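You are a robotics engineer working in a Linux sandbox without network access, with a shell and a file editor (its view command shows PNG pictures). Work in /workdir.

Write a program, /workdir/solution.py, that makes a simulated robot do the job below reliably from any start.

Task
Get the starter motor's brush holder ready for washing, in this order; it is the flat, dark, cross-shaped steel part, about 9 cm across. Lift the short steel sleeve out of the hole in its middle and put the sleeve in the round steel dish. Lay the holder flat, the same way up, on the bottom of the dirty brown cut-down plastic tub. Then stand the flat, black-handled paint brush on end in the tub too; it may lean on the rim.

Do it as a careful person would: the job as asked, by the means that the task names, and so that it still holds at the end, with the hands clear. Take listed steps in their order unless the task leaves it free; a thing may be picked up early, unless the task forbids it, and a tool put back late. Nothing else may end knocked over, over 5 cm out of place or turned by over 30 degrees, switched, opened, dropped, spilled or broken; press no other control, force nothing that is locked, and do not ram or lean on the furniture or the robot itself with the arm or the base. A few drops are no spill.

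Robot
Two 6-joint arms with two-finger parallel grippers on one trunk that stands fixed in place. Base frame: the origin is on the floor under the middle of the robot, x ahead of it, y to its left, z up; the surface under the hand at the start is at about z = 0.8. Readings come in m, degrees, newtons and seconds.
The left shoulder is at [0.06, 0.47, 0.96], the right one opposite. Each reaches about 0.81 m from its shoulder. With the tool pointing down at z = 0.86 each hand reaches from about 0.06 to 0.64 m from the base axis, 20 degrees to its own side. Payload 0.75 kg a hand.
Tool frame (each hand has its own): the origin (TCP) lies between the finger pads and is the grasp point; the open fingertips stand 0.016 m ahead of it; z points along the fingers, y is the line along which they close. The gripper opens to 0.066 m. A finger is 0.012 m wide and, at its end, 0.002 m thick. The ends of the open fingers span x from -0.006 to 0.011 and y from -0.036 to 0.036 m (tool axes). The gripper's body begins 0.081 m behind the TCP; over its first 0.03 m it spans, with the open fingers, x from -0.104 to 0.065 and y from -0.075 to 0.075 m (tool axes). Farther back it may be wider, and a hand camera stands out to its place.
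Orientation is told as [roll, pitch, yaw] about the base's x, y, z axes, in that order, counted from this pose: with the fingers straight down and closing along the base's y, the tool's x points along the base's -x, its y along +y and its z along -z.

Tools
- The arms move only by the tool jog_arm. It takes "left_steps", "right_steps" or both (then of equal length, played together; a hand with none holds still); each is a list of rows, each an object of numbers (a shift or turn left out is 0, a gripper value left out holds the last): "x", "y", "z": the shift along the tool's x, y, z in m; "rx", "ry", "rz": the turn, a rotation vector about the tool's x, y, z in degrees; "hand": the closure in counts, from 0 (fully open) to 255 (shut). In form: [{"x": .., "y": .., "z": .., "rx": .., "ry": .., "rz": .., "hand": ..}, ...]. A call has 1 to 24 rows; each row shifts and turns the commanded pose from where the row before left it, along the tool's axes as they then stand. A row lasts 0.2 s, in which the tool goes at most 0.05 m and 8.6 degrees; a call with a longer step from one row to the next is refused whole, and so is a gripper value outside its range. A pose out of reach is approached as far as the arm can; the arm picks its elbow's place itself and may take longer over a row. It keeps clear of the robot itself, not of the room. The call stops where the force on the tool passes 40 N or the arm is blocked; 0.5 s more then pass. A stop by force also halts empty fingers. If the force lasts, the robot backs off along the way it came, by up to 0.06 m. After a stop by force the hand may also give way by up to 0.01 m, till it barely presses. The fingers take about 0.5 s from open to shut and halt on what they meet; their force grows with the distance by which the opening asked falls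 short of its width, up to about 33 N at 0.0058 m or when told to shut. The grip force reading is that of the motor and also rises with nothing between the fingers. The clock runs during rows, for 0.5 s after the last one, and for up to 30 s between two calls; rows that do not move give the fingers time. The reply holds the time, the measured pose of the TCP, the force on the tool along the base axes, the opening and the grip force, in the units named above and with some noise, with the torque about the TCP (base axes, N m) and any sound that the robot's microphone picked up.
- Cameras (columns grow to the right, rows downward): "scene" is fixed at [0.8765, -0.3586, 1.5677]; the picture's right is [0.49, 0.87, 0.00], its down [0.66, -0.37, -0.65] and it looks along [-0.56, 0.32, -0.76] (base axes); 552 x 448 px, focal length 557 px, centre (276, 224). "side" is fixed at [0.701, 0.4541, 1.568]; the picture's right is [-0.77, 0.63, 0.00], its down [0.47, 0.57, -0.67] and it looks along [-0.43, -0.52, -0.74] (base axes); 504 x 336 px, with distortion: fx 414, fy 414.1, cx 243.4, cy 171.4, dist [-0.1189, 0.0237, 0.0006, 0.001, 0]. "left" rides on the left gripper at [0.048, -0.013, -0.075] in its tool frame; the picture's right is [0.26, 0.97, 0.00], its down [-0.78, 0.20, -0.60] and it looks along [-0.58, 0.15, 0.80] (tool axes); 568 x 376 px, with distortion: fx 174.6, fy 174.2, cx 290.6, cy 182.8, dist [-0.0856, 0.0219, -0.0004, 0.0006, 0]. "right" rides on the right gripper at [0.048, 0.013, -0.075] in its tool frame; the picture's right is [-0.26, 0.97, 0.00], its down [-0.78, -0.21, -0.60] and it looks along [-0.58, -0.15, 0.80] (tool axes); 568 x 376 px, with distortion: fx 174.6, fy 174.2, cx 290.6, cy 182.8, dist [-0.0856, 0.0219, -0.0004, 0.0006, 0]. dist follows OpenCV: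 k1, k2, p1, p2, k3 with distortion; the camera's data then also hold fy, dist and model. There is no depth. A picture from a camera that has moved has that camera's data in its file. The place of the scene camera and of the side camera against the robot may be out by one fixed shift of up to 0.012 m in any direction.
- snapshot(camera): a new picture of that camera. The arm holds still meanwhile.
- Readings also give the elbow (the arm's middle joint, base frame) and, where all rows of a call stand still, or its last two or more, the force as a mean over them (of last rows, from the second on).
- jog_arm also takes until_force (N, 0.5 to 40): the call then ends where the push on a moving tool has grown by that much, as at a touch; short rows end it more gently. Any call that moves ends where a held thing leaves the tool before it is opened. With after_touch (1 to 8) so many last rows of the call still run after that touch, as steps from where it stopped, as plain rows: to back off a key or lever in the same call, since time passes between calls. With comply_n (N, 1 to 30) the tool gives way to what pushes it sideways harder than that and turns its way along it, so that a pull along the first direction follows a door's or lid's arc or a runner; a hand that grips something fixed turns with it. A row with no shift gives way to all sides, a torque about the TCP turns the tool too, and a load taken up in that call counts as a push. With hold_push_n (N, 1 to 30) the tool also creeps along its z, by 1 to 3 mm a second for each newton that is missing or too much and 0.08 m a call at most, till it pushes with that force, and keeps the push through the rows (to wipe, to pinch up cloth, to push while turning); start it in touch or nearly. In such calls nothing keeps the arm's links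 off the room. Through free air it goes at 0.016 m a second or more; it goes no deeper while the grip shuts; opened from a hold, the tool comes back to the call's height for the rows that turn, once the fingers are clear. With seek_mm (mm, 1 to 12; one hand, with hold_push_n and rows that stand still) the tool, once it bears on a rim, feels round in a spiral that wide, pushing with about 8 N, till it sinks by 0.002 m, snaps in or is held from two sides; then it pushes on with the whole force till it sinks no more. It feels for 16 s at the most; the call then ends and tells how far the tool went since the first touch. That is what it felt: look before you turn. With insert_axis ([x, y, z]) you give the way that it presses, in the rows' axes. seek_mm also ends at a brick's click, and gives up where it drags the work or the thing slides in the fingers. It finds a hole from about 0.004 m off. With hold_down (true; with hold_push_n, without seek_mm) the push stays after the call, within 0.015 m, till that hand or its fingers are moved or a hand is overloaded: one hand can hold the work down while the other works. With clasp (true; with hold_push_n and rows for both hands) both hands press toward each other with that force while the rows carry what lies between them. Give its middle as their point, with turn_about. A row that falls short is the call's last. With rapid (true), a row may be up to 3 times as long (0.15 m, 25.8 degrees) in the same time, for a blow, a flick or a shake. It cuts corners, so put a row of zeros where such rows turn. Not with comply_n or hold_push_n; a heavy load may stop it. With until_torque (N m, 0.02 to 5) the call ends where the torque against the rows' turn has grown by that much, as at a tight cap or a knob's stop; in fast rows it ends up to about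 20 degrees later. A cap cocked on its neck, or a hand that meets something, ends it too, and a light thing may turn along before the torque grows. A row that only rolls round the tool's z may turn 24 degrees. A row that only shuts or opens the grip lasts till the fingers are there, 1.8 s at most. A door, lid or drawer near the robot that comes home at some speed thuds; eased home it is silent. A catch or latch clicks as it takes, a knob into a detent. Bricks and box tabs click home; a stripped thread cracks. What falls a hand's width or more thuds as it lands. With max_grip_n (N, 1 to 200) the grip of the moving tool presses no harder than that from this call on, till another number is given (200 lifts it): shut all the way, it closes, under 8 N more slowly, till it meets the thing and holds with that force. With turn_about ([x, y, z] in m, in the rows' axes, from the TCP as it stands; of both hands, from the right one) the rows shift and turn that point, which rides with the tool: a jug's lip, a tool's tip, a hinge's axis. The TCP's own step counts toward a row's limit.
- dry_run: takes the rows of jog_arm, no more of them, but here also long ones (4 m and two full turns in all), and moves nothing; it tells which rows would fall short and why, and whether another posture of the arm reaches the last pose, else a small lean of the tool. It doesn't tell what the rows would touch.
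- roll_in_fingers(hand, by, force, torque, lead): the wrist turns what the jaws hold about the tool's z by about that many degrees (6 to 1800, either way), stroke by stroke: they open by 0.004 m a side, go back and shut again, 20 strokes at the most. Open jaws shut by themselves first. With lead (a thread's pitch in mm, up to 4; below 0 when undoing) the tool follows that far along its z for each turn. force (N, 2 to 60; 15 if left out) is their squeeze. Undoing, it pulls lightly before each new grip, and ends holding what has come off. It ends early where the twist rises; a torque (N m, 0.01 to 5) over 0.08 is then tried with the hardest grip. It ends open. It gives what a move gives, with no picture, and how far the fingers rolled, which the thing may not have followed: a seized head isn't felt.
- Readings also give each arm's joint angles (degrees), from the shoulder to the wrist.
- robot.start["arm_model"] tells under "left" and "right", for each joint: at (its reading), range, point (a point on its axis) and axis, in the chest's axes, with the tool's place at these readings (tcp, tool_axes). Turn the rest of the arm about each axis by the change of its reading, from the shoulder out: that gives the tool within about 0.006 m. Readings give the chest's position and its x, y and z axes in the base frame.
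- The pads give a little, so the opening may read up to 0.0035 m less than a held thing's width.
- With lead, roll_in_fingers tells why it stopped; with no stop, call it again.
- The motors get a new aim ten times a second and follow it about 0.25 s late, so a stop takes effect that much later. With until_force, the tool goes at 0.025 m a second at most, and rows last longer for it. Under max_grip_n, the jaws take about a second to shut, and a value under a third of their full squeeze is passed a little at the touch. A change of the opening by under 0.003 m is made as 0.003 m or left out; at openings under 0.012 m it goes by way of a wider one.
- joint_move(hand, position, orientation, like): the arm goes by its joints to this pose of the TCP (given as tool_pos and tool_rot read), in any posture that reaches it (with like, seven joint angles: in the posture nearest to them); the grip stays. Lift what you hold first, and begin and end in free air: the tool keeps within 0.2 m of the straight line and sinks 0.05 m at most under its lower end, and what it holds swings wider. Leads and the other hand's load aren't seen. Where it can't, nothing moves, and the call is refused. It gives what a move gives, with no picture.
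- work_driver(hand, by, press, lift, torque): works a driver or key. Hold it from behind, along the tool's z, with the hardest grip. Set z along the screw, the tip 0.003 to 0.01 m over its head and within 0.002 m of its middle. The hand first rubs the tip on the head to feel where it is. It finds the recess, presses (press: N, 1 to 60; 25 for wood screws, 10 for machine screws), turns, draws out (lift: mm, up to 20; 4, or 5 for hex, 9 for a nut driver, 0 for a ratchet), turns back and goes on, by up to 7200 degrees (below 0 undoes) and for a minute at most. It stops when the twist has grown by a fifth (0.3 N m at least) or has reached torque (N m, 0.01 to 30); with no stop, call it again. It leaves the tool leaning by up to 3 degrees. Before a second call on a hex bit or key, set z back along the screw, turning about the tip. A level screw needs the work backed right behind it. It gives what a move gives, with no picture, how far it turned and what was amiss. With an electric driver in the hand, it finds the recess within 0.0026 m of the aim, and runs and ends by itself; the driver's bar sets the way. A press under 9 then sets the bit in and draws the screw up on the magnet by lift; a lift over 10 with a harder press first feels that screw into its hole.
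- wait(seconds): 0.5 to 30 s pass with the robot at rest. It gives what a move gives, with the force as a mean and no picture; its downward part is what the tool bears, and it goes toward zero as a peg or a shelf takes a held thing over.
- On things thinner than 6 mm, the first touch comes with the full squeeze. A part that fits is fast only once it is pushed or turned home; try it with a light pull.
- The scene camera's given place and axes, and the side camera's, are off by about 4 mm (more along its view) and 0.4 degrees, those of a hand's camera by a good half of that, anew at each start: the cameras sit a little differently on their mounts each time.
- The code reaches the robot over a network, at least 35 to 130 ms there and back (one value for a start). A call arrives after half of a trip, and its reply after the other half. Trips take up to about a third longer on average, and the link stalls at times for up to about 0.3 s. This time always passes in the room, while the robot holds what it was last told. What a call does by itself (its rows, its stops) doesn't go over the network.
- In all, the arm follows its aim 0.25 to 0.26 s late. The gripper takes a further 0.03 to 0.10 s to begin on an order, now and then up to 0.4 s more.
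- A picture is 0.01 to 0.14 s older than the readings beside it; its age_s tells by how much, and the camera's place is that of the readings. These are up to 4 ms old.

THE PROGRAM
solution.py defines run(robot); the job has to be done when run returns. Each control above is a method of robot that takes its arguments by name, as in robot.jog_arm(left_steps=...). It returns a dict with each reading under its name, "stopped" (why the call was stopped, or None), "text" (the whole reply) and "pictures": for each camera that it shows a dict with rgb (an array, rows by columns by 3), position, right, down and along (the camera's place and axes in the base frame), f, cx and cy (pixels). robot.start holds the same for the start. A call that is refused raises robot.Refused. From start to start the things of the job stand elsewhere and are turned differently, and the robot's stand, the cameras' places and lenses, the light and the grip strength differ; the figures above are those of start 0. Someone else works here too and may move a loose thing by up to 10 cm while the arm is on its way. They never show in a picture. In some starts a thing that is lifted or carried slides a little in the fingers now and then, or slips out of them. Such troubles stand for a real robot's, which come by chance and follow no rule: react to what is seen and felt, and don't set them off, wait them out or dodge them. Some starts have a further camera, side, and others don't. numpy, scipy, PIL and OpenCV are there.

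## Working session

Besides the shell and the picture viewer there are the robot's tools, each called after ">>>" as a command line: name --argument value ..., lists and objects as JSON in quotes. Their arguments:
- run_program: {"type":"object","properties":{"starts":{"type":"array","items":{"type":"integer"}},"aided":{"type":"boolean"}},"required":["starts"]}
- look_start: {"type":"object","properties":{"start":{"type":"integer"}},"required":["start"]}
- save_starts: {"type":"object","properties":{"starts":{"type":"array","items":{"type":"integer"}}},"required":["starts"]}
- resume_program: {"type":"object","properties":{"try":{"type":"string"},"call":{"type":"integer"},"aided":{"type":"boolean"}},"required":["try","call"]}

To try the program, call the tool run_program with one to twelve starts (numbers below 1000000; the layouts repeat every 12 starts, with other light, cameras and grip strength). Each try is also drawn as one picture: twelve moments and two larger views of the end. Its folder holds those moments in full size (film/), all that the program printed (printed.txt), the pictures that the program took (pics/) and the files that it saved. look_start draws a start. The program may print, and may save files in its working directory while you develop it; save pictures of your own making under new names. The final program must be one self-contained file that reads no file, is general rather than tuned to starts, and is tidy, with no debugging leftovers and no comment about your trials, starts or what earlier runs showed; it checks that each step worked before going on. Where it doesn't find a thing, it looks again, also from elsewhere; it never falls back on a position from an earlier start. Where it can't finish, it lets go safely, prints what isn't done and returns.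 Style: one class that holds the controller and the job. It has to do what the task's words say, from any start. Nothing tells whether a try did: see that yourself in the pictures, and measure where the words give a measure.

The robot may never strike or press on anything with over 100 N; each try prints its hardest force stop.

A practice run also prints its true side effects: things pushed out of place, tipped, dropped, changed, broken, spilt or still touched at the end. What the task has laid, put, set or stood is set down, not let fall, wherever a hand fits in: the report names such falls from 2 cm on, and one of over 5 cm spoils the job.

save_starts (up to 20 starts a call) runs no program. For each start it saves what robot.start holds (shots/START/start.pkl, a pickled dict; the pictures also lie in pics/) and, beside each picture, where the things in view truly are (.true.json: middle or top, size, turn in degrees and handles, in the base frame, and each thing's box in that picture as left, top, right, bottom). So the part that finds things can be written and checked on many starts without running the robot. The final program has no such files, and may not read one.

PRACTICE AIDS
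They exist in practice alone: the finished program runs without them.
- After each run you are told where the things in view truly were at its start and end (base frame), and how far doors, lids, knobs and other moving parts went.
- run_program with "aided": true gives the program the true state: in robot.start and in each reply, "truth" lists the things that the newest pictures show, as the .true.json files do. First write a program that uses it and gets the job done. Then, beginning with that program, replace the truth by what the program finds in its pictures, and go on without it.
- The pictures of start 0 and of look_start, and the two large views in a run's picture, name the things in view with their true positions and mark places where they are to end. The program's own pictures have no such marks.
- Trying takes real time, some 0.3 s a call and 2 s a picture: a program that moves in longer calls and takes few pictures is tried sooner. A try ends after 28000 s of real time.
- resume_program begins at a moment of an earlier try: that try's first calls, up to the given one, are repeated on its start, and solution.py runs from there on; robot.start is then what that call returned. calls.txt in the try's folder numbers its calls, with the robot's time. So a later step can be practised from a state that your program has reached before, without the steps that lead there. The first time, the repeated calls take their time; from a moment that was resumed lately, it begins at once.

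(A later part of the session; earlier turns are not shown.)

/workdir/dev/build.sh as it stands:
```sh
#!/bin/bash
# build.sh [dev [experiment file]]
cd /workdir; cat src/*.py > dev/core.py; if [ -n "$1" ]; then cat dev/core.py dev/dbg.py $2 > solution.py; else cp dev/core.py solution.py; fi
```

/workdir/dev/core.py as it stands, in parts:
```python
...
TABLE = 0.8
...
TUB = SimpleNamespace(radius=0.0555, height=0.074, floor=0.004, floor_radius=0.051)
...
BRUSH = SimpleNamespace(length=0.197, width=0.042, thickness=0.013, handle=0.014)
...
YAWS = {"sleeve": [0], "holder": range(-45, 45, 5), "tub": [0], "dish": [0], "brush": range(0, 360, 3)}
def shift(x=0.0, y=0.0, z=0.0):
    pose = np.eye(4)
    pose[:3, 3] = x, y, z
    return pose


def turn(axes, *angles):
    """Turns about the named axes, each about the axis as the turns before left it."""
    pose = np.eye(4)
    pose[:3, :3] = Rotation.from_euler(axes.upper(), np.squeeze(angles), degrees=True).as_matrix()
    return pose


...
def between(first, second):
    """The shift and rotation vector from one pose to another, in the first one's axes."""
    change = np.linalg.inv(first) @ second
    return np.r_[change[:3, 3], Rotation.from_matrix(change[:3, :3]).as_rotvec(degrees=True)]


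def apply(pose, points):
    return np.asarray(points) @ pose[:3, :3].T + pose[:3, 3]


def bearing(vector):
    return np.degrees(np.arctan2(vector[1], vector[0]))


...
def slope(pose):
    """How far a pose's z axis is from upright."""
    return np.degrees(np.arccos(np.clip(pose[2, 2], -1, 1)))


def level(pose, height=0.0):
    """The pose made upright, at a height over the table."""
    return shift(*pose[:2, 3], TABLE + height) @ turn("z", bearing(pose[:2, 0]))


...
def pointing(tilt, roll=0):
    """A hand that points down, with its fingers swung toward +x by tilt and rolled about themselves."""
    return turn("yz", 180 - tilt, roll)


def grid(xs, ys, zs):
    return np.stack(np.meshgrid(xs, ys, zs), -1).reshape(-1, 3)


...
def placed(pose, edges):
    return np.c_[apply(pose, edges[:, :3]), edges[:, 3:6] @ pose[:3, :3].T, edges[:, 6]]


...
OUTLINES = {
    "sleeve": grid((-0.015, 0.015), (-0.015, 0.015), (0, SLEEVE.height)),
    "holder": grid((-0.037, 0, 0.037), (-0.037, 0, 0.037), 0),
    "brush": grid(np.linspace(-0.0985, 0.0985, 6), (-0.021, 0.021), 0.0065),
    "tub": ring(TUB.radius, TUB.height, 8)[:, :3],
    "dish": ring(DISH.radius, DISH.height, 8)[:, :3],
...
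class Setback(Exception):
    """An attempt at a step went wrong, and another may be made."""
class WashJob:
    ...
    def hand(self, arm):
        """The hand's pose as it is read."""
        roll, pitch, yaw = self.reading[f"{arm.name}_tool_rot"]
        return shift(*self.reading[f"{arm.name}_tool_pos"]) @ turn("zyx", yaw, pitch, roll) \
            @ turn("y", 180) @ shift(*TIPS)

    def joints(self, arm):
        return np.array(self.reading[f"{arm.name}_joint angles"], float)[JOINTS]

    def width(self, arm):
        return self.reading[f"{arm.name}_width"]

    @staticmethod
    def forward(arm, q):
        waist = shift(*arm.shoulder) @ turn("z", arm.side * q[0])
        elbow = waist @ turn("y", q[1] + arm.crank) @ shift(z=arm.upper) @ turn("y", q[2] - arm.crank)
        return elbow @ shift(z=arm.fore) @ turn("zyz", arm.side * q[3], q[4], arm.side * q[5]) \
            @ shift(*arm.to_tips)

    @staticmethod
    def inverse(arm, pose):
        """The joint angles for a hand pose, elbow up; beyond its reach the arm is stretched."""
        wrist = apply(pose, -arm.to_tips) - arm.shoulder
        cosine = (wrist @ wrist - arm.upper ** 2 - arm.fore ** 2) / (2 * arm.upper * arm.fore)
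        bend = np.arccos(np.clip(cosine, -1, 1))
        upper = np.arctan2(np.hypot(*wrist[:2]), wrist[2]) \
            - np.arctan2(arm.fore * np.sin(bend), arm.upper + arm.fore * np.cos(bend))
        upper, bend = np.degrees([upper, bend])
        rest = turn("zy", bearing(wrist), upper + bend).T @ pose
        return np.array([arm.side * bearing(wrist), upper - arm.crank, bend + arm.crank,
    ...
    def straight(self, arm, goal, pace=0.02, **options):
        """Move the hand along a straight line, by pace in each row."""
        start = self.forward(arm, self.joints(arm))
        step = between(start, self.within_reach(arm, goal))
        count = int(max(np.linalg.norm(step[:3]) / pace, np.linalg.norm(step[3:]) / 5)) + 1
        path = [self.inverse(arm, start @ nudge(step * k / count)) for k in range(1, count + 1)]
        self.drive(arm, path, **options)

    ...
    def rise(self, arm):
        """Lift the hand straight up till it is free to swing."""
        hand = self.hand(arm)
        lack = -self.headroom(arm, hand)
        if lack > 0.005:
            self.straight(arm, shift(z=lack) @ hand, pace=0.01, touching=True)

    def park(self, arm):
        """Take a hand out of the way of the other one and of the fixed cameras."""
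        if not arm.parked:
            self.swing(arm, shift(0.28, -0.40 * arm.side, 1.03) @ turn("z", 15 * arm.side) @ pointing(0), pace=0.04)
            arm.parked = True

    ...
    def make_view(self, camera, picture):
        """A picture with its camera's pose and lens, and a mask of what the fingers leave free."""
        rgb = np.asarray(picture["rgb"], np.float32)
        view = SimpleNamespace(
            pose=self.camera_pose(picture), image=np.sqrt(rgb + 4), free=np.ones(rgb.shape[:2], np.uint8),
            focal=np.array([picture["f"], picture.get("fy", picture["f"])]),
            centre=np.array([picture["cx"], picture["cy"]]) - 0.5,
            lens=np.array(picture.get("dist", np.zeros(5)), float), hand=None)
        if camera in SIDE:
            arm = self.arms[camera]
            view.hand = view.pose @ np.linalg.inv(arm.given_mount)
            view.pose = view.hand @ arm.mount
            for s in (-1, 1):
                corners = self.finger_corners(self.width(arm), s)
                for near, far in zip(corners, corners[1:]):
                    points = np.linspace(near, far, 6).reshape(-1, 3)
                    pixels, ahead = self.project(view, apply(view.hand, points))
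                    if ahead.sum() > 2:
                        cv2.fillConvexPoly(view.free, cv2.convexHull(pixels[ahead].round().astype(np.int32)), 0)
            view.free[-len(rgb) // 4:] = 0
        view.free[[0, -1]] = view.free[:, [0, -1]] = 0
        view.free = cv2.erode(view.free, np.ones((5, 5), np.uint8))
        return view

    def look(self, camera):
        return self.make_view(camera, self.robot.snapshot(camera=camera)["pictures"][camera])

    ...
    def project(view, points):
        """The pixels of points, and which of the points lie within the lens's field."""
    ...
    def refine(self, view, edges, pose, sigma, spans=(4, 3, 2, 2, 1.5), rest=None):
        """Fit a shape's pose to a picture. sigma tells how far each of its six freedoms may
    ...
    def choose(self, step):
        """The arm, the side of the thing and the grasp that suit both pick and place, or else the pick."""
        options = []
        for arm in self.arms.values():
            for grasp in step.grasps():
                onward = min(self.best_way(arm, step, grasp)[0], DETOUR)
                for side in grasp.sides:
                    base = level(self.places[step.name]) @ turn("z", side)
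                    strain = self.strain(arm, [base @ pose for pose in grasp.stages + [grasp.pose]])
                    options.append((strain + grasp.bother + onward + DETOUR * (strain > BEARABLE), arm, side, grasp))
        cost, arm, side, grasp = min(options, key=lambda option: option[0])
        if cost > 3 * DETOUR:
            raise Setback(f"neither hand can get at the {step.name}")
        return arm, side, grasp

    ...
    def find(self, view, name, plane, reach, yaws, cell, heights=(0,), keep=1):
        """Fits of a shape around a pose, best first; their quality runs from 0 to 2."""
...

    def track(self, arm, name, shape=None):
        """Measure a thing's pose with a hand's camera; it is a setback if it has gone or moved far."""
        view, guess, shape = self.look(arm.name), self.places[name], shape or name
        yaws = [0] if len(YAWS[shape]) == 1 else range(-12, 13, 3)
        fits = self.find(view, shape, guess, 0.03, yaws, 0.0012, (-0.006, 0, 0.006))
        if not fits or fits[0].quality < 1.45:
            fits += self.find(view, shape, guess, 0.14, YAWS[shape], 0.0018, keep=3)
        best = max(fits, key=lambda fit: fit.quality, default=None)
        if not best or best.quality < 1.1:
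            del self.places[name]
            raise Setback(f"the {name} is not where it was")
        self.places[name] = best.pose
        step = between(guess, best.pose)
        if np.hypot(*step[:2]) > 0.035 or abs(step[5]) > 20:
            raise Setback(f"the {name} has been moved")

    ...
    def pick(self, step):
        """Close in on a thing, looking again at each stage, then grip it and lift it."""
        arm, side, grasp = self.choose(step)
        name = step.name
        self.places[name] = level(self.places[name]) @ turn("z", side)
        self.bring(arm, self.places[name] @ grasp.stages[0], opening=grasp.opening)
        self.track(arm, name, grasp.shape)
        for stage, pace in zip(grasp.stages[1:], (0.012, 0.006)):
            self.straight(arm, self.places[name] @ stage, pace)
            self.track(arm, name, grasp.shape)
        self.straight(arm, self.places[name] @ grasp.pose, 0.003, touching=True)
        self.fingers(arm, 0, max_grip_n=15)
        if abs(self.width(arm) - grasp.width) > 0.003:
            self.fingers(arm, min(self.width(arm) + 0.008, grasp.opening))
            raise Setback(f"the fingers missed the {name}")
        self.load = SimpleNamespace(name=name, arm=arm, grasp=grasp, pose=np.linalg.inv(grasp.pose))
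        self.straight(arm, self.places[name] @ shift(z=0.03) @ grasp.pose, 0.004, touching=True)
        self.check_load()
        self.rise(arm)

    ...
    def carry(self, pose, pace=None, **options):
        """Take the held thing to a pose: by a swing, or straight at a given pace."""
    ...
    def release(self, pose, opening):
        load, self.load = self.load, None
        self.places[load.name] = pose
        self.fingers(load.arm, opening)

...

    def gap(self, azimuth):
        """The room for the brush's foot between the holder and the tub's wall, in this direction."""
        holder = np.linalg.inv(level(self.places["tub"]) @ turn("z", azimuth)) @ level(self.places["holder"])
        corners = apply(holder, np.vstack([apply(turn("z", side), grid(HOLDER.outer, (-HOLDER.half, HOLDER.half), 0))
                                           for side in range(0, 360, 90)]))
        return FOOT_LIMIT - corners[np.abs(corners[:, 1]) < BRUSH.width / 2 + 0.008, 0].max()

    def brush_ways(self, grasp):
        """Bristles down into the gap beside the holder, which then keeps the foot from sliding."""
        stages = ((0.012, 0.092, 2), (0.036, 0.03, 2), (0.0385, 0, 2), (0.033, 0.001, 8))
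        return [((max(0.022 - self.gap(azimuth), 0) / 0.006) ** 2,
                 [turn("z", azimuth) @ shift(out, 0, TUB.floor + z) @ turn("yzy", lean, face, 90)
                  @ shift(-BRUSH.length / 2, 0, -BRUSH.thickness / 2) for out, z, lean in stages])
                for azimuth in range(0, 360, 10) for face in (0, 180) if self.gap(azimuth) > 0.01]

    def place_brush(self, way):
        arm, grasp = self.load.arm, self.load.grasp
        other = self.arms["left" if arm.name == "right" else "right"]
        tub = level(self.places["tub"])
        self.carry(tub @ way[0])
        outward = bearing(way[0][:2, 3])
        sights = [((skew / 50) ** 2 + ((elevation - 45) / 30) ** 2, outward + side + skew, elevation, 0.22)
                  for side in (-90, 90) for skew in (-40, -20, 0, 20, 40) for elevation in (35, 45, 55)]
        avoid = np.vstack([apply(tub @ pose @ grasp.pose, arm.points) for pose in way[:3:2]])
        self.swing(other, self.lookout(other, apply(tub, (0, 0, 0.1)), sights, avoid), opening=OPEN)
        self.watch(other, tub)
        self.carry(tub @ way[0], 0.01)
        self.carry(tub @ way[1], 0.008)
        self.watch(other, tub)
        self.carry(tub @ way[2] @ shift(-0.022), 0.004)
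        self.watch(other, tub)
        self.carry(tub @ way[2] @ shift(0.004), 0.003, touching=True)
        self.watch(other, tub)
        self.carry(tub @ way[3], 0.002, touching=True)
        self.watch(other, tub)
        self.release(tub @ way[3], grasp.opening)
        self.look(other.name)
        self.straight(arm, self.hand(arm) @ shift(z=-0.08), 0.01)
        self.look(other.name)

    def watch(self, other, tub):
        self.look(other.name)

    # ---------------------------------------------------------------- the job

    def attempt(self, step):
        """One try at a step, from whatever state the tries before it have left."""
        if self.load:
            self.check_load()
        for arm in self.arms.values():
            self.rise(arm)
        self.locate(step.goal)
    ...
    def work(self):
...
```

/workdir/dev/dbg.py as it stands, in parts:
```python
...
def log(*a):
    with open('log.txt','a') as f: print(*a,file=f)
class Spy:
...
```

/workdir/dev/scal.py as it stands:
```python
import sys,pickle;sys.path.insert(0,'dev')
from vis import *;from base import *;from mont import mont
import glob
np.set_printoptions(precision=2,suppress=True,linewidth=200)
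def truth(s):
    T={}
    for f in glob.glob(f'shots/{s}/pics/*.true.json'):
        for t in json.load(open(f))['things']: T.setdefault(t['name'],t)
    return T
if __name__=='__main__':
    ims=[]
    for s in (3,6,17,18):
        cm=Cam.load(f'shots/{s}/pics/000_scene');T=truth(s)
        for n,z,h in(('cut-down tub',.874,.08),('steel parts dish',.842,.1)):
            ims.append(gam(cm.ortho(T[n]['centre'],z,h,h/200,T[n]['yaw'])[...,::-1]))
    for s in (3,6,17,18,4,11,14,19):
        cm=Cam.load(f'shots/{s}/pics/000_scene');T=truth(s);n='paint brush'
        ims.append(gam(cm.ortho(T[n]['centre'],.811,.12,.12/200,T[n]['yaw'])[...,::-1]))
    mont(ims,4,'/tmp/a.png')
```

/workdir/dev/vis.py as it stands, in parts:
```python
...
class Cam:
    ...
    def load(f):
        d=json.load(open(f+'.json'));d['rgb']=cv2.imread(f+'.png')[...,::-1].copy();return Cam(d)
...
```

View /tmp/m.png

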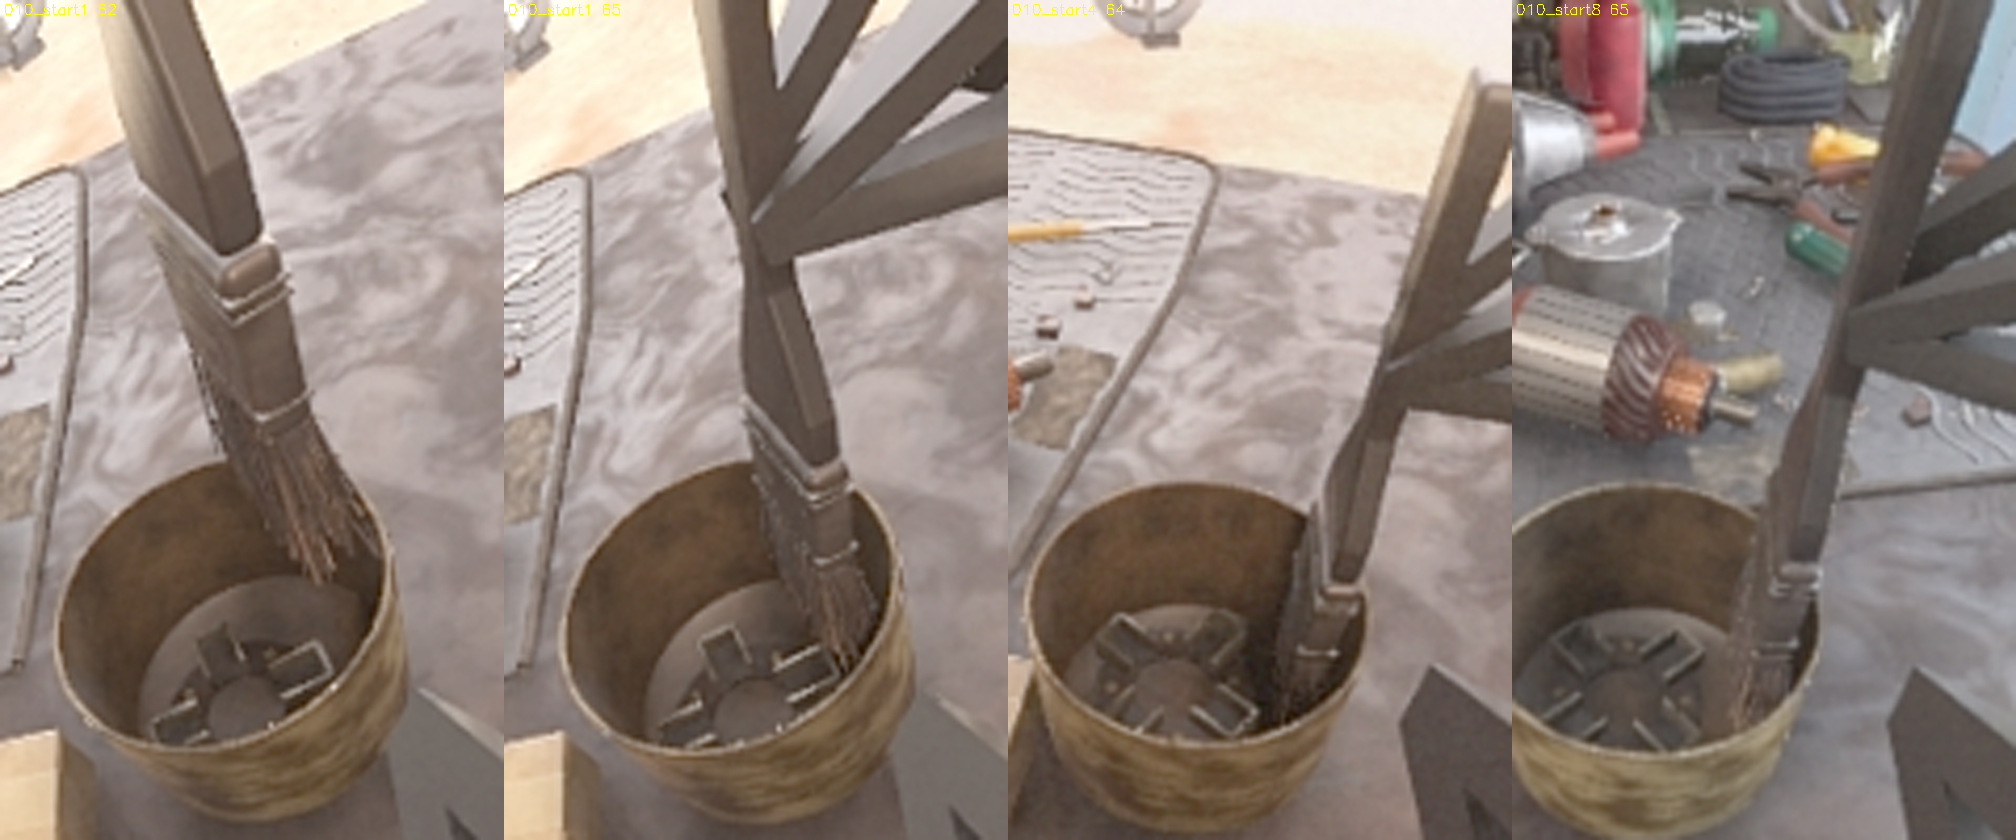

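View /tmp/m2.png

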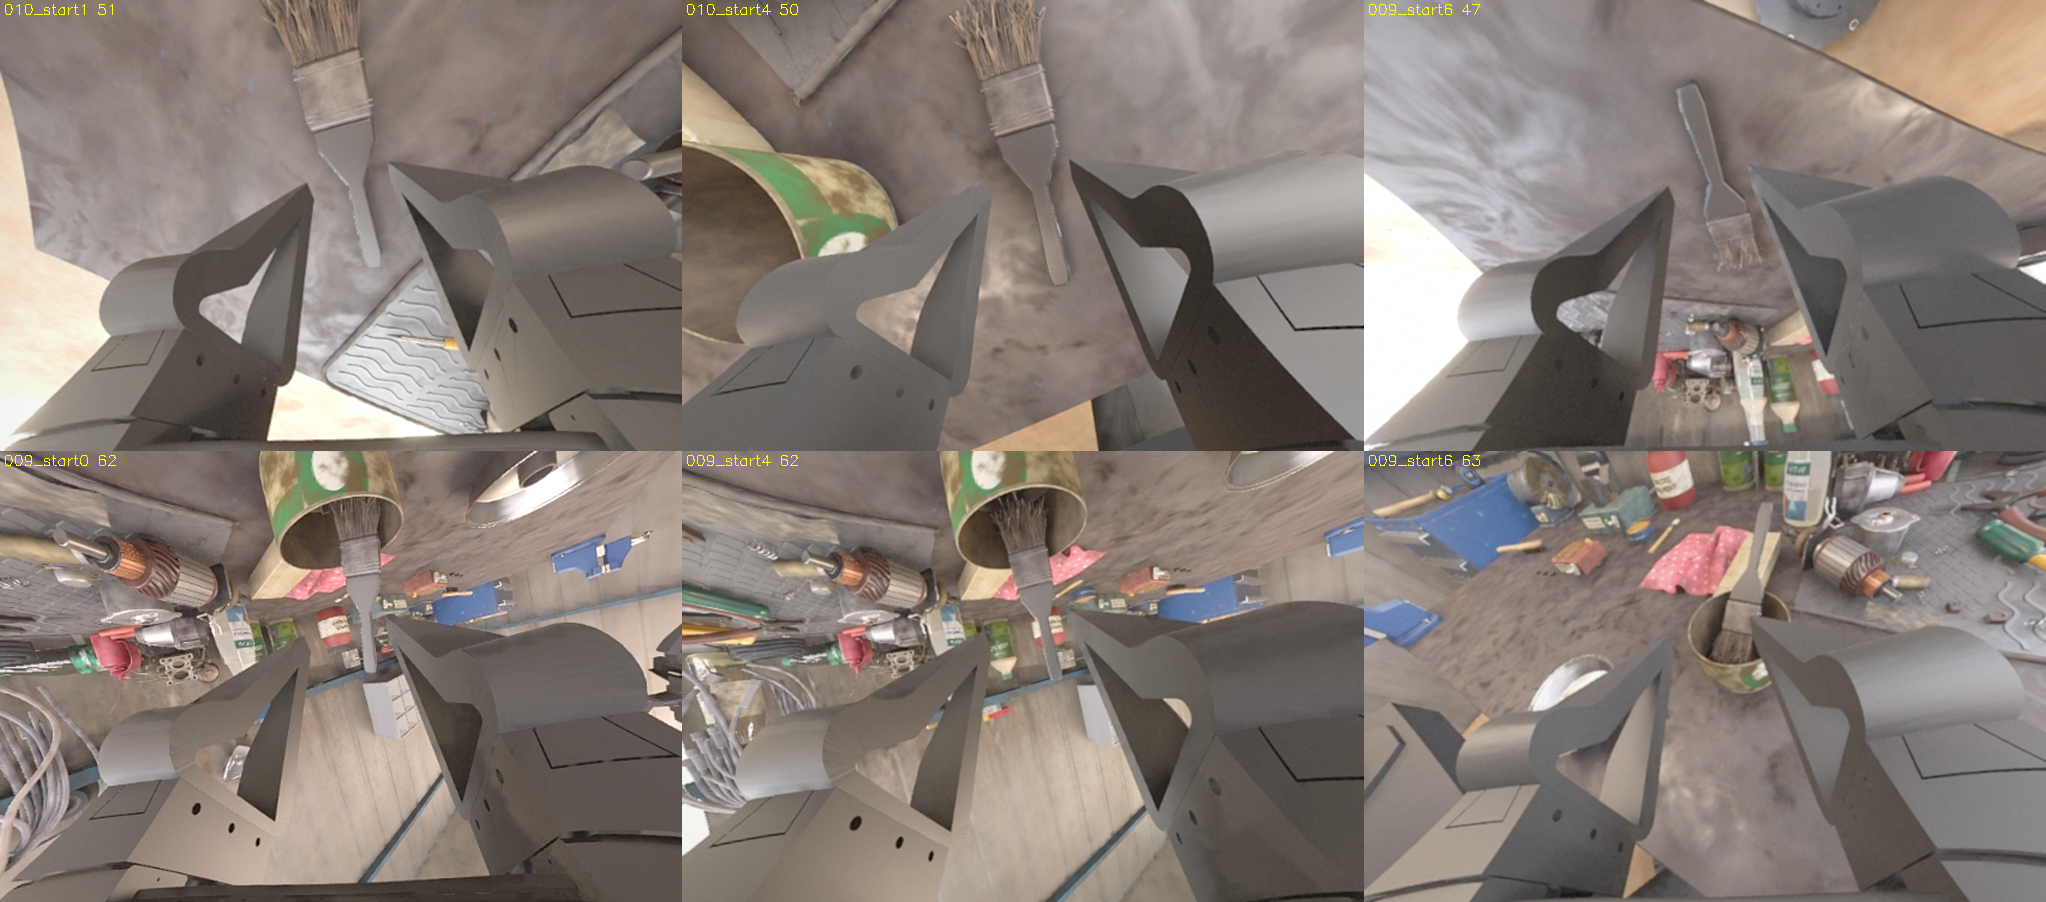

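```bash
cd /workdir && cp -r src /tmp/src_old && python - <<'E'
import re
def sub(f,a,b):
    s=open(f).read();assert s.count(a)==1,(f,a,s.count(a));open(f,'w').write(s.replace(a,b))
sub('src/00_head.py','grid(np.linspace(-0.0985, 0.0985, 6), (-0.021, 0.021), 0.0065)','grid(np.linspace(-0.0985, 0.0985, 12), (-0.021, 0.021), 0.0065)')
sub('src/30_vision.py','''                    points = np.linspace(near, far, 6).reshape(-1, 3)
                    pixels, ahead = self.project(view, apply(view.hand, points))
                    if ahead.sum() > 2:
                        cv2.fillConvexPoly(view.free, cv2.convexHull(pixels[ahead].round().astype(np.int32)), 0)
''','''                    self.hide(view, apply(view.hand, np.linspace(near, far, 6).reshape(-1, 3)))
''')
sub('src/30_vision.py','''    def look(self, camera):''','''    def hide(self, view, points):
        """Mask what lies behind the hull of these points."""
        pixels, ahead = self.project(view, points)
        if ahead.sum() > 2:
            cv2.fillConvexPoly(view.free, cv2.convexHull(pixels[ahead].round().astype(np.int32)), 0)

    def look(self, camera):''')
s=open('src/50_find.py').read()
i=s.index('    def track(')
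s=s[:i]+'''    def track(self, view, name, shape=None):
        """Measure a thing's pose with a hand's camera; it is a setback if it has gone or moved far."""
        guess, shape = self.places[name], shape or name
        if self.load:
            self.hide(view, apply(view.hand @ self.load.pose, OUTLINES[self.load.name]))
        yaws = [0] if len(YAWS[shape]) == 1 else range(-12, 13, 3)
        heights = (-0.016, -0.008, 0, 0.008, 0.016) if name == "tub" else (-0.006, 0, 0.006)
        fits = self.find(view, shape, guess, 0.03, yaws, 0.0012, heights)
        if not fits or fits[0].quality < 1.45:
            fits += self.find(view, shape, guess, 0.14, YAWS[shape], 0.0018, keep=3)
        best = max(fits, key=lambda fit: fit.quality, default=None)
        if not best or best.quality < 0.9:
            del self.places[name]
            raise Setback(f"the {name} is not where it was")
        self.places[name] = best.pose
        step = between(guess, best.pose)
        if np.hypot(*step[:2]) > 0.035 or abs(step[5]) > 20:
            raise Setback(f"the {name} has been moved")

    def gauge(self, view):
        """Measure how the brush sits in the fingers, in which it may have slid or swung."""
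        edges = placed(self.load.pose, self.shapes["brush"])
        edges = edges[edges[:, 0] > 0.008]
        starts = [shift(*self.load.pose[:3, 0] * slide) @ turn("y", swing)
                  for slide in (0, -0.003, 0.003, -0.007, 0.007) for swing in (0, -8, 8)]
        pose, share = max((self.refine(view, edges, view.hand @ start, [0.004, 0.002, 0.002, 2, 8, 2], rest=view.hand)
                           for start in starts), key=lambda fit: fit[1])
        if share > 0.5:
            self.load.pose = np.linalg.inv(view.hand) @ pose @ self.load.pose
        return share
'''
open('src/50_find.py','w').write(s)
s=open('src/60_job.py').read()
s=s.replace('self.track(arm, ','self.track(self.look(arm.name), ')
s=s.replace('''        self.track(self.look(arm.name), "holder")
        self.track(self.look(arm.name), "tub")
''','''        view = self.look(arm.name)
        self.track(view, "holder")
        self.track(view, "tub")
        self.bed = np.linalg.inv(self.places["tub"]) @ self.places["holder"]
''')
s=s.replace('''np.linalg.inv(level(self.places["tub"]) @ turn("z", azimuth)) @ level(self.places["holder"])''','''turn("z", -azimuth) @ self.bed''')
i=s.index('    @staticmethod\n    def brush_grasps');j=s.index('    def gap(')
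s=s[:i]+'''    @staticmethod
    def brush_grasps():
        """Across the handle, close to the head."""
        return [SimpleNamespace(pose=shift(-0.04, 0, 0.006) @ pointing(tilt, roll), sides=[0], shape="brush",
                                stages=[shift(-0.04 + (ahead if roll else -ahead), 0, z) @ pointing(tilt, roll)
                                        for ahead, z in ((0.03, 0.13), (0.02, 0.06), (0, 0.026))],
                                opening=0.04, width=0.0132, bother=((tilt - 34) / 25) ** 2, tilt=tilt, roll=roll)
                for tilt in (8, 17, 26, 35) for roll in (0, 180)]

'''+s[j:]
i=s.index('    def brush_ways');j=s.index('    # ---------------------------------------------------------------- the job')
s=s[:i]+'''    def brush_ways(self, grasp):
        """Bristles down into the gap beside the holder, which then keeps the foot from sliding, and
        back against the rim. The camera has to be on the bristles' side, where it sees brush and tub."""
        if not grasp.roll:
            return []
        stages = ((0.015, 0.092, 0), (0.024, 0.03, 0), (0.041, 0.022, 0), (0.041, -0.002, 0), (0.034, -0.001, 8))
        poses = [shift(out, 0, TUB.floor + z) @ turn("y", lean + 90) @ shift(-BRUSH.length / 2, 0, -BRUSH.thickness / 2)
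                 for out, z, lean in stages]
        return [((max(0.022 - self.gap(azimuth), 0) / 0.006) ** 2,
                 [turn("z", azimuth) @ pose for pose in
                  [shift(0.07, aside, 0.225) @ turn("z", 180) @ pointing(42) @ np.linalg.inv(grasp.pose)] + poses])
                for azimuth in range(0, 360, 10) if self.gap(azimuth) > 0.01 for aside in (-0.085, 0.085)]

    def place_brush(self, way):
        arm, grasp = self.load.arm, self.load.grasp
        self.carry(self.places["tub"] @ way[0])
        self.watch(arm)
        self.carry(self.places["tub"] @ way[1], 0.012)
        self.carry(self.places["tub"] @ way[2], 0.008)
        self.watch(arm)
        self.carry(self.places["tub"] @ way[3], 0.003, touching=True)
        self.watch(arm)
        self.carry(self.places["tub"] @ way[4], 0.003, touching=True)
        self.watch(arm)
        self.carry(self.places["tub"] @ way[5], 0.002, touching=True)
        self.watch(arm)
        self.release(self.places["tub"] @ way[5], grasp.opening)
        self.look(arm.name)
        self.straight(arm, self.hand(arm) @ shift(z=-0.08), 0.01)
        self.look(arm.name)

    def watch(self, arm):
        view = self.look(arm.name)
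        self.gauge(view)
        self.track(view, "tub")

'''+s[j:]
s=s.replace('''        for arm in self.arms.values():
            self.rise(arm)
            self.park(arm)
''','''        for arm in self.arms.values():
            try:
                self.rise(arm)
                self.park(arm)
            except Setback:
                pass
''')
open('src/60_job.py','w').write(s)
E
cat dev/t_plan.py; python - <<'E'
import sys;sys.path.insert(0,'/workdir/dev')
import os;os.system('cd /workdir; dev/build.sh dev')
from core import *
np.set_printoptions(precision=2,suppress=True)
print(turn('z',180)@pointing(42))
P=turn('y',90)@shift(-.0985,0,-.0065);g=shift(-.04,0,.006)@pointing(35,180);print(P@g)
E
```

```text
import sys,pickle,time;sys.path.insert(0,'dev')
from core import *
from scal import truth
np.set_printoptions(precision=1,suppress=True,linewidth=200)
NM={'holder':'brush holder','tub':'cut-down tub','dish':'steel parts dish','brush':'paint brush','sleeve':'keeper sleeve'}
for s in map(int,sys.argv[1:]):
    st=pickle.load(open(f'shots/{s}/start.pkl','rb'));j=WashJob(SimpleNamespace(start=st));T=truth(s)
    for k,n in NM.items(): j.places[k]=shift(*T[n]['centre'][:2],TABLE)@turn('z',T[n]['yaw'] if k=='brush' else 0)
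    o=[]
    for n,goal in(('sleeve','dish'),('holder','tub'),('brush','tub')):
        step=SimpleNamespace(name=n,goal=goal,grasps=getattr(j,n+'_grasps'),ways=getattr(j,n+'_ways'))
        t=time.time();arm,side,g=j.choose(step);b=level(j.places[n])@turn('z',side);c,way=j.best_way(arm,step,g)
        q=j.inverse(arm,b@g.pose);q2=j.inverse(arm,j.places[goal]@way[-1]@g.pose) if way else None
        print(f"{s:2d} {n:6s} {arm.name:5s} side {side:3d} tilt {180-slope(g.pose):2.0f} flip {int(g.pose[0,0]>0)} pick {j.strain(arm,[b@p for p in g.stages+[g.pose]]):.2f} place {c:.2f} {time.time()-t:.1f}s",q[2:].round(),q2[2:].round() if way else None)
        if n=="brush": a=bearing(way[0][:2,3]);print("     az",round(a),"gap",round(j.gap(a),4),way[0][:3,2])
        if n=='holder' and way: j.places['holder']=j.places['tub']@way[-1]
[[ 0.74 -0.   -0.67  0.  ]
 [-0.   -1.    0.    0.  ]
 [-0.67  0.   -0.74  0.  ]
 [ 0.    0.    0.    1.  ]]
[[ 0.57  0.   -0.82 -0.  ]
 [ 0.   -1.    0.    0.  ]
 [-0.82 -0.   -0.57  0.14]
 [ 0.    0.    0.    1.  ]]
```

```bash
cd /workdir && sed -i "s/j.places\['holder'\]=j.places\['tub'\]@way\[-1\]/j.bed=way[-1]/; s/if n==\"brush\": .*/if n==\"brush\" and way: a=bearing(way[1][:2,3]);print('     az',round(a),'gap',round(j.gap(a),4),j.inverse(arm,j.places[goal]@way[0]@g.pose).round())/" dev/t_plan.py && python dev/t_plan.py 0 1 2 3 4 5 6 7 8 9 10 11 | grep -v "sleeve\|holder"
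cat > dev/e8.py <<'E'
class Exp(Dev):
    def watch(s,arm):
        before=s.load.pose;view=s.look(arm.name);sh=s.gauge(view);s.track(view,'tub')
        T=s.robot.TR;M=np.linalg.inv(s.places['tub'])@s.hand(arm)@s.load.pose;foot=apply(M,(.0985,0,.0065));c=apply(M,(0,0,.0065))
        t=''
        if 'brush' in T: t=f"| centre err {1e3*(c-np.array(T['brush']['centre'])+[*T['tub']['centre'][:2],TABLE])} lean err {slope(M)-T['brush']['tilt']:.1f}"
        log(f'   WATCH share {sh:.2f} inhand',between(np.eye(4),s.load.pose@s.load.grasp.pose)*[1e3,1e3,1e3,1,1,1],'foot r %.1f z %.1f az %.0f lean %.1f'%(1e3*np.hypot(*foot[:2]),1e3*foot[2],bearing(foot),slope(M)-90),t)
def run(robot):
    s=Exp(Spy(robot));s.work();s.look('scene')
E
dev/build.sh dev dev/e8.py
```

```text
 0 brush  right side   0 tilt 35 flip 1 pick 0.00 place 0.07 0.4s [135. -77.  26. -62.] [  91.   84.   37. -105.]
     az -110 gap 0.0204 [ 39.  15.  84.  28.  47. -44.]
 1 brush  right side   0 tilt 26 flip 1 pick 0.22 place 0.07 0.4s [52. 19. 91. 46.] [ 113.  120.   39. -139.]
     az -120 gap 0.0204 [ 40.   5.  98.  22.  39. -33.]
 2 brush  right side   0 tilt 35 flip 1 pick 0.00 place 0.08 0.4s [98. 18. 80. 24.] [ 115.  108.   28. -125.]
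     az -120 gap 0.0204 [ 44.   2. 102.  18.  37. -27.]
 3 brush  right side   0 tilt 35 flip 1 pick 0.01 place 0.07 0.4s [86.  5. 89.  7.] [ 103.   93.   34. -114.]
     az -110 gap 0.0204 [ 43.   8.  94.  26.  43. -41.]
 4 brush  right side   0 tilt 26 flip 1 pick 0.00 place 0.05 0.4s [ 82. -31.  55. -88.] [ 78. -90.  49. 112.]
     az -170 gap 0.0214 [ 51.  24.  71. -32.  56.  53.]
 5 brush  right side   0 tilt 35 flip 1 pick 0.00 place 0.08 0.4s [131.  64.  36.  59.] [ 115.  108.   28. -125.]
     az -120 gap 0.0204 [ 44.   2. 102.  18.  37. -27.]
 6 brush  right side   0 tilt 17 flip 0 pick 0.05 place inf 0.3s [139.  -2.  19.   3.] None
 7 brush  right side   0 tilt 35 flip 1 pick 0.00 place 0.08 0.4s [ 93. -26.  78. -36.] [ 115.  108.   28. -125.]
     az -120 gap 0.0204 [ 44.   2. 102.  18.  37. -27.]
 8 brush  right side   0 tilt 17 flip 1 pick 0.08 place 0.01 0.4s [56.  5. 89. 16.] [  84. -101.   59.  125.]
     az 180 gap 0.0214 [ 47.  19.  77. -35.  57.  59.]
 9 brush  right side   0 tilt 35 flip 1 pick 0.00 place 0.07 0.4s [116. -47.  51. -56.] [  91.   84.   37. -105.]
     az -110 gap 0.0204 [ 39.  15.  84.  28.  47. -44.]
10 brush  right side   0 tilt 17 flip 0 pick 0.01 place inf 0.4s [129.   3.  23.  -7.] None
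11 brush  right side   0 tilt 26 flip 1 pick 0.00 place 0.05 0.4s [ 84. -25.  71. -54.] [ 78. -90.  49. 112.]
     az -170 gap 0.0214 [ 51.  24.  71. -32.  56.  53.]
```

>>> run_program --starts '[13,14,16,20]' --aided true

```text
start 13: the program ran to its end; ended at 157 s after 82 calls; force stops 0; side effects: none; picture: runs/011_start13/film.png
truly, at the start (base frame, m): keeper sleeve middle [0.41, -0.1, 0.809], turned -90.0 degrees; dish top [0.46, 0.146, 0.814], turned -27.0 degrees; brush holder middle [0.41, -0.1, 0.806], turned -90.0 degrees; wash tub top [0.532, -0.088, 0.804], turned -91.0 degrees; paint brush middle [0.525, -0.329, 0.806], turned 136.0 degrees; cut-down tub middle [0.532, -0.088, 0.837], turned -91.0 degrees; steel parts dish middle [0.46, 0.146, 0.821], turned -27.0 degrees; scrap of emery cloth middle [0.662, -0.265, 0.806], its own corners [[0.646, -0.222, 0.805], [0.642, -0.307, 0.807], [0.679, -0.308, 0.806], [0.682, -0.224, 0.807]], 94% lying open; carbon brush middle [0.678, -0.358, 0.811], turned -80.0 degrees; carbon brush middle [0.69, -0.322, 0.811], turned 10.0 degrees; solenoid plunger middle [0.721, -0.255, 0.813], turned -80.0 degrees; starter armature middle [0.741, -0.16, 0.834], turned -131.0 degrees; shift fork middle [0.767, -0.139, 0.868], turned to -0.0 degrees (shut 0.0, open 22.0)
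truly, at the end (base frame, m): keeper sleeve middle [0.458, 0.146, 0.823], turned -80.0 degrees; dish top [0.46, 0.146, 0.814], turned -27.0 degrees; brush holder middle [0.537, -0.082, 0.81], turned -69.0 degrees; wash tub top [0.53, -0.091, 0.804], turned -92.0 degrees; paint brush middle [0.505, -0.135, 0.901], turned 61.0 degrees; cut-down tub middle [0.53, -0.091, 0.837], turned -92.0 degrees; steel parts dish middle [0.46, 0.146, 0.821], turned -27.0 degrees
truly, parts that move: shift fork turns from 0 (shut) to 22 (open) degrees: -0 at the start, -0 to -0 on the way, -0 at the end; centre plate turns from 0 (shut) to 360 (open) degrees: 0 at the start, 0 to 0 on the way, 0 at the end; drive pinion slides from 0 (shut) to 15 (open) mm: -0 at the start, -0 to -0 on the way, -0 at the end; tester switch turns from -18 (shut) to 18 (open) degrees: -17.9 at the start, -17.9 to -17.9 on the way, -17.9 at the end; spring coil slides from 0 (shut) to 5 (open) mm: 0 at the start, 0 to 0 on the way, 0 at the end
Trying again: the holder has been moved.
Trying again: the brush has been moved.

start 14: the program ran to its end; ended at 132 s after 73 calls; force stops 0; side effects: none; picture: runs/011_start14/film.png
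truly, at the start (base frame, m): keeper sleeve middle [0.36, -0.1, 0.809], turned -90.0 degrees; dish top [0.332, 0.104, 0.814], turned -26.0 degrees; brush holder middle [0.36, -0.1, 0.806], turned -90.0 degrees; wash tub top [0.5, -0.08, 0.804], turned -90.0 degrees; paint brush middle [0.349, -0.359, 0.806], turned 153.0 degrees; cut-down tub middle [0.5, -0.08, 0.837], turned -90.0 degrees; steel parts dish middle [0.332, 0.104, 0.821], turned -26.0 degrees
truly, at the end (base frame, m): keeper sleeve middle [0.332, 0.104, 0.823], turned -31.0 degrees; dish top [0.332, 0.104, 0.814], turned -26.0 degrees; brush holder middle [0.494, -0.075, 0.81], turned -76.0 degrees; wash tub top [0.484, -0.075, 0.804], turned -95.0 degrees; paint brush middle [0.513, -0.088, 0.865], turned 155.0 degrees; cut-down tub middle [0.484, -0.075, 0.837], turned -95.0 degrees; steel parts dish middle [0.332, 0.104, 0.821], turned -26.0 degrees; tester switch middle [0.618, 0.432, 0.824], turned to -17.9 degrees (shut -18.0, open 18.0); carbon brush middle [0.628, -0.358, 0.811], turned -80.0 degrees; scrap of emery cloth middle [0.612, -0.265, 0.806], its own corners [[0.596, -0.222, 0.805], [0.592, -0.307, 0.807], [0.629, -0.308, 0.806], [0.632, -0.224, 0.807]], 94% lying open; carbon brush middle [0.64, -0.322, 0.811], turned 10.0 degrees
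truly, parts that move: tester switch turns from -18 (shut) to 18 (open) degrees: -17.9 at the start, -17.9 to -17.9 on the way, -17.9 at the end; centre plate turns from 0 (shut) to 360 (open) degrees: 0 at the start, 0 to 0 on the way, 0 at the end; shift fork turns from 0 (shut) to 22 (open) degrees: -0 at the start, -0 to -0 on the way, -0 at the end; drive pinion slides from 0 (shut) to 15 (open) mm: -0 at the start, -0 to -0 on the way, -0 at the end; spring coil slides from 0 (shut) to 5 (open) mm: 0 at the start, 0 to 0 on the way, 0 at the end

start 16: the program ran to its end; ended at 302 s after 169 calls; force stops 0; side effects: none; picture: runs/011_start16/film.png
truly, at the start (base frame, m): keeper sleeve middle [0.41, 0.0, 0.809], turned -90.0 degrees; dish top [0.383, 0.245, 0.814], turned 50.0 degrees; brush holder middle [0.41, 0.0, 0.806], turned -90.0 degrees; wash tub top [0.55, 0.02, 0.804], turned -90.0 degrees; paint brush middle [0.496, -0.145, 0.806], turned -24.0 degrees; cut-down tub middle [0.55, 0.02, 0.837], turned -90.0 degrees; steel parts dish middle [0.383, 0.245, 0.821], turned 50.0 degrees
truly, at the end (base frame, m): keeper sleeve middle [0.384, 0.245, 0.823], turned -57.0 degrees; dish top [0.383, 0.245, 0.814], turned 50.0 degrees; brush holder middle [0.407, 0.031, 0.806], turned -162.0 degrees; wash tub top [0.6, 0.02, 0.804], turned -104.0 degrees; paint brush middle [0.496, -0.145, 0.806], turned -24.0 degrees; cut-down tub middle [0.6, 0.02, 0.837], turned -104.0 degrees; steel parts dish middle [0.383, 0.245, 0.821], turned 50.0 degrees
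truly, parts that move: centre plate turns from 0 (shut) to 360 (open) degrees: 0 at the start, 0 to 0 on the way, 0 at the end; shift fork turns from 0 (shut) to 22 (open) degrees: -0 at the start, -0 to -0 on the way, -0 at the end; drive pinion slides from 0 (shut) to 15 (open) mm: -0 at the start, -0 to -0 on the way, -0 at the end
Trying again: the tub has been moved.
Trying again: the holder has to be taken in another grasp.
Trying again: the holder has to be taken in another grasp.
Trying again: the holder has to be taken in another grasp.
Trying again: the holder has to be taken in another grasp.
Trying again: the holder has to be taken in another grasp.
Trying again: the holder has to be taken in another grasp.
Trying again: the holder has to be taken in another grasp.
Trying again: the holder has to be taken in another grasp.
Trying again: the holder has to be taken in another grasp.
Not done: the holder is not in the tub.
Not done: the brush is not in the tub.

start 20: the program ran to its end; ended at 250 s after 133 calls; force stops 0; side effects: wash tub was pushed out of place; wash brush is still touched; picture: runs/011_start20/film.png
truly, at the start (base frame, m): keeper sleeve middle [0.46, 0.0, 0.809], turned -90.0 degrees; dish top [0.525, 0.21, 0.814], turned -122.0 degrees; brush holder middle [0.46, 0.0, 0.806], turned -90.0 degrees; wash tub top [0.584, -0.056, 0.804], turned -9.0 degrees; paint brush middle [0.469, -0.268, 0.806], turned -174.0 degrees; cut-down tub middle [0.584, -0.056, 0.837], turned -9.0 degrees; steel parts dish middle [0.525, 0.21, 0.821], turned -122.0 degrees
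truly, at the end (base frame, m): keeper sleeve middle [0.525, 0.208, 0.823], turned -56.0 degrees; dish top [0.525, 0.21, 0.814], turned -122.0 degrees; brush holder middle [0.352, -0.064, 0.81], turned -71.0 degrees; wash tub top [0.342, -0.074, 0.804], turned -20.0 degrees; paint brush middle [0.24, -0.413, 1.026], turned -165.0 degrees; cut-down tub middle [0.342, -0.074, 0.837], turned -20.0 degrees; steel parts dish middle [0.525, 0.21, 0.821], turned -122.0 degrees
truly, parts that move: centre plate turns from 0 (shut) to 360 (open) degrees: 0 at the start, 0 to 0 on the way, 0 at the end; shift fork turns from 0 (shut) to 22 (open) degrees: -0 at the start, -0 to -0 on the way, -0 at the end; drive pinion slides from 0 (shut) to 15 (open) mm: -0 at the start, -0 to -0 on the way, -0 at the end; spring coil slides from 0 (shut) to 5 (open) mm: 0 at the start, 0 to 0 on the way, 0 at the end
Trying again: the tub is not where it was.
Trying again: the tub is not where it was.
Trying again: the tub is not where it was.
Trying again: the tub is not where it was.
Trying again: the tub is not where it was.
Trying again: the tub is not where it was.
Trying again: the tub is not where it was.
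Trying again: the tub has been moved.
Trying again: the tub has been moved.
Trying again: the tub is not where it was.
Not done: the brush is not in the tub.
```

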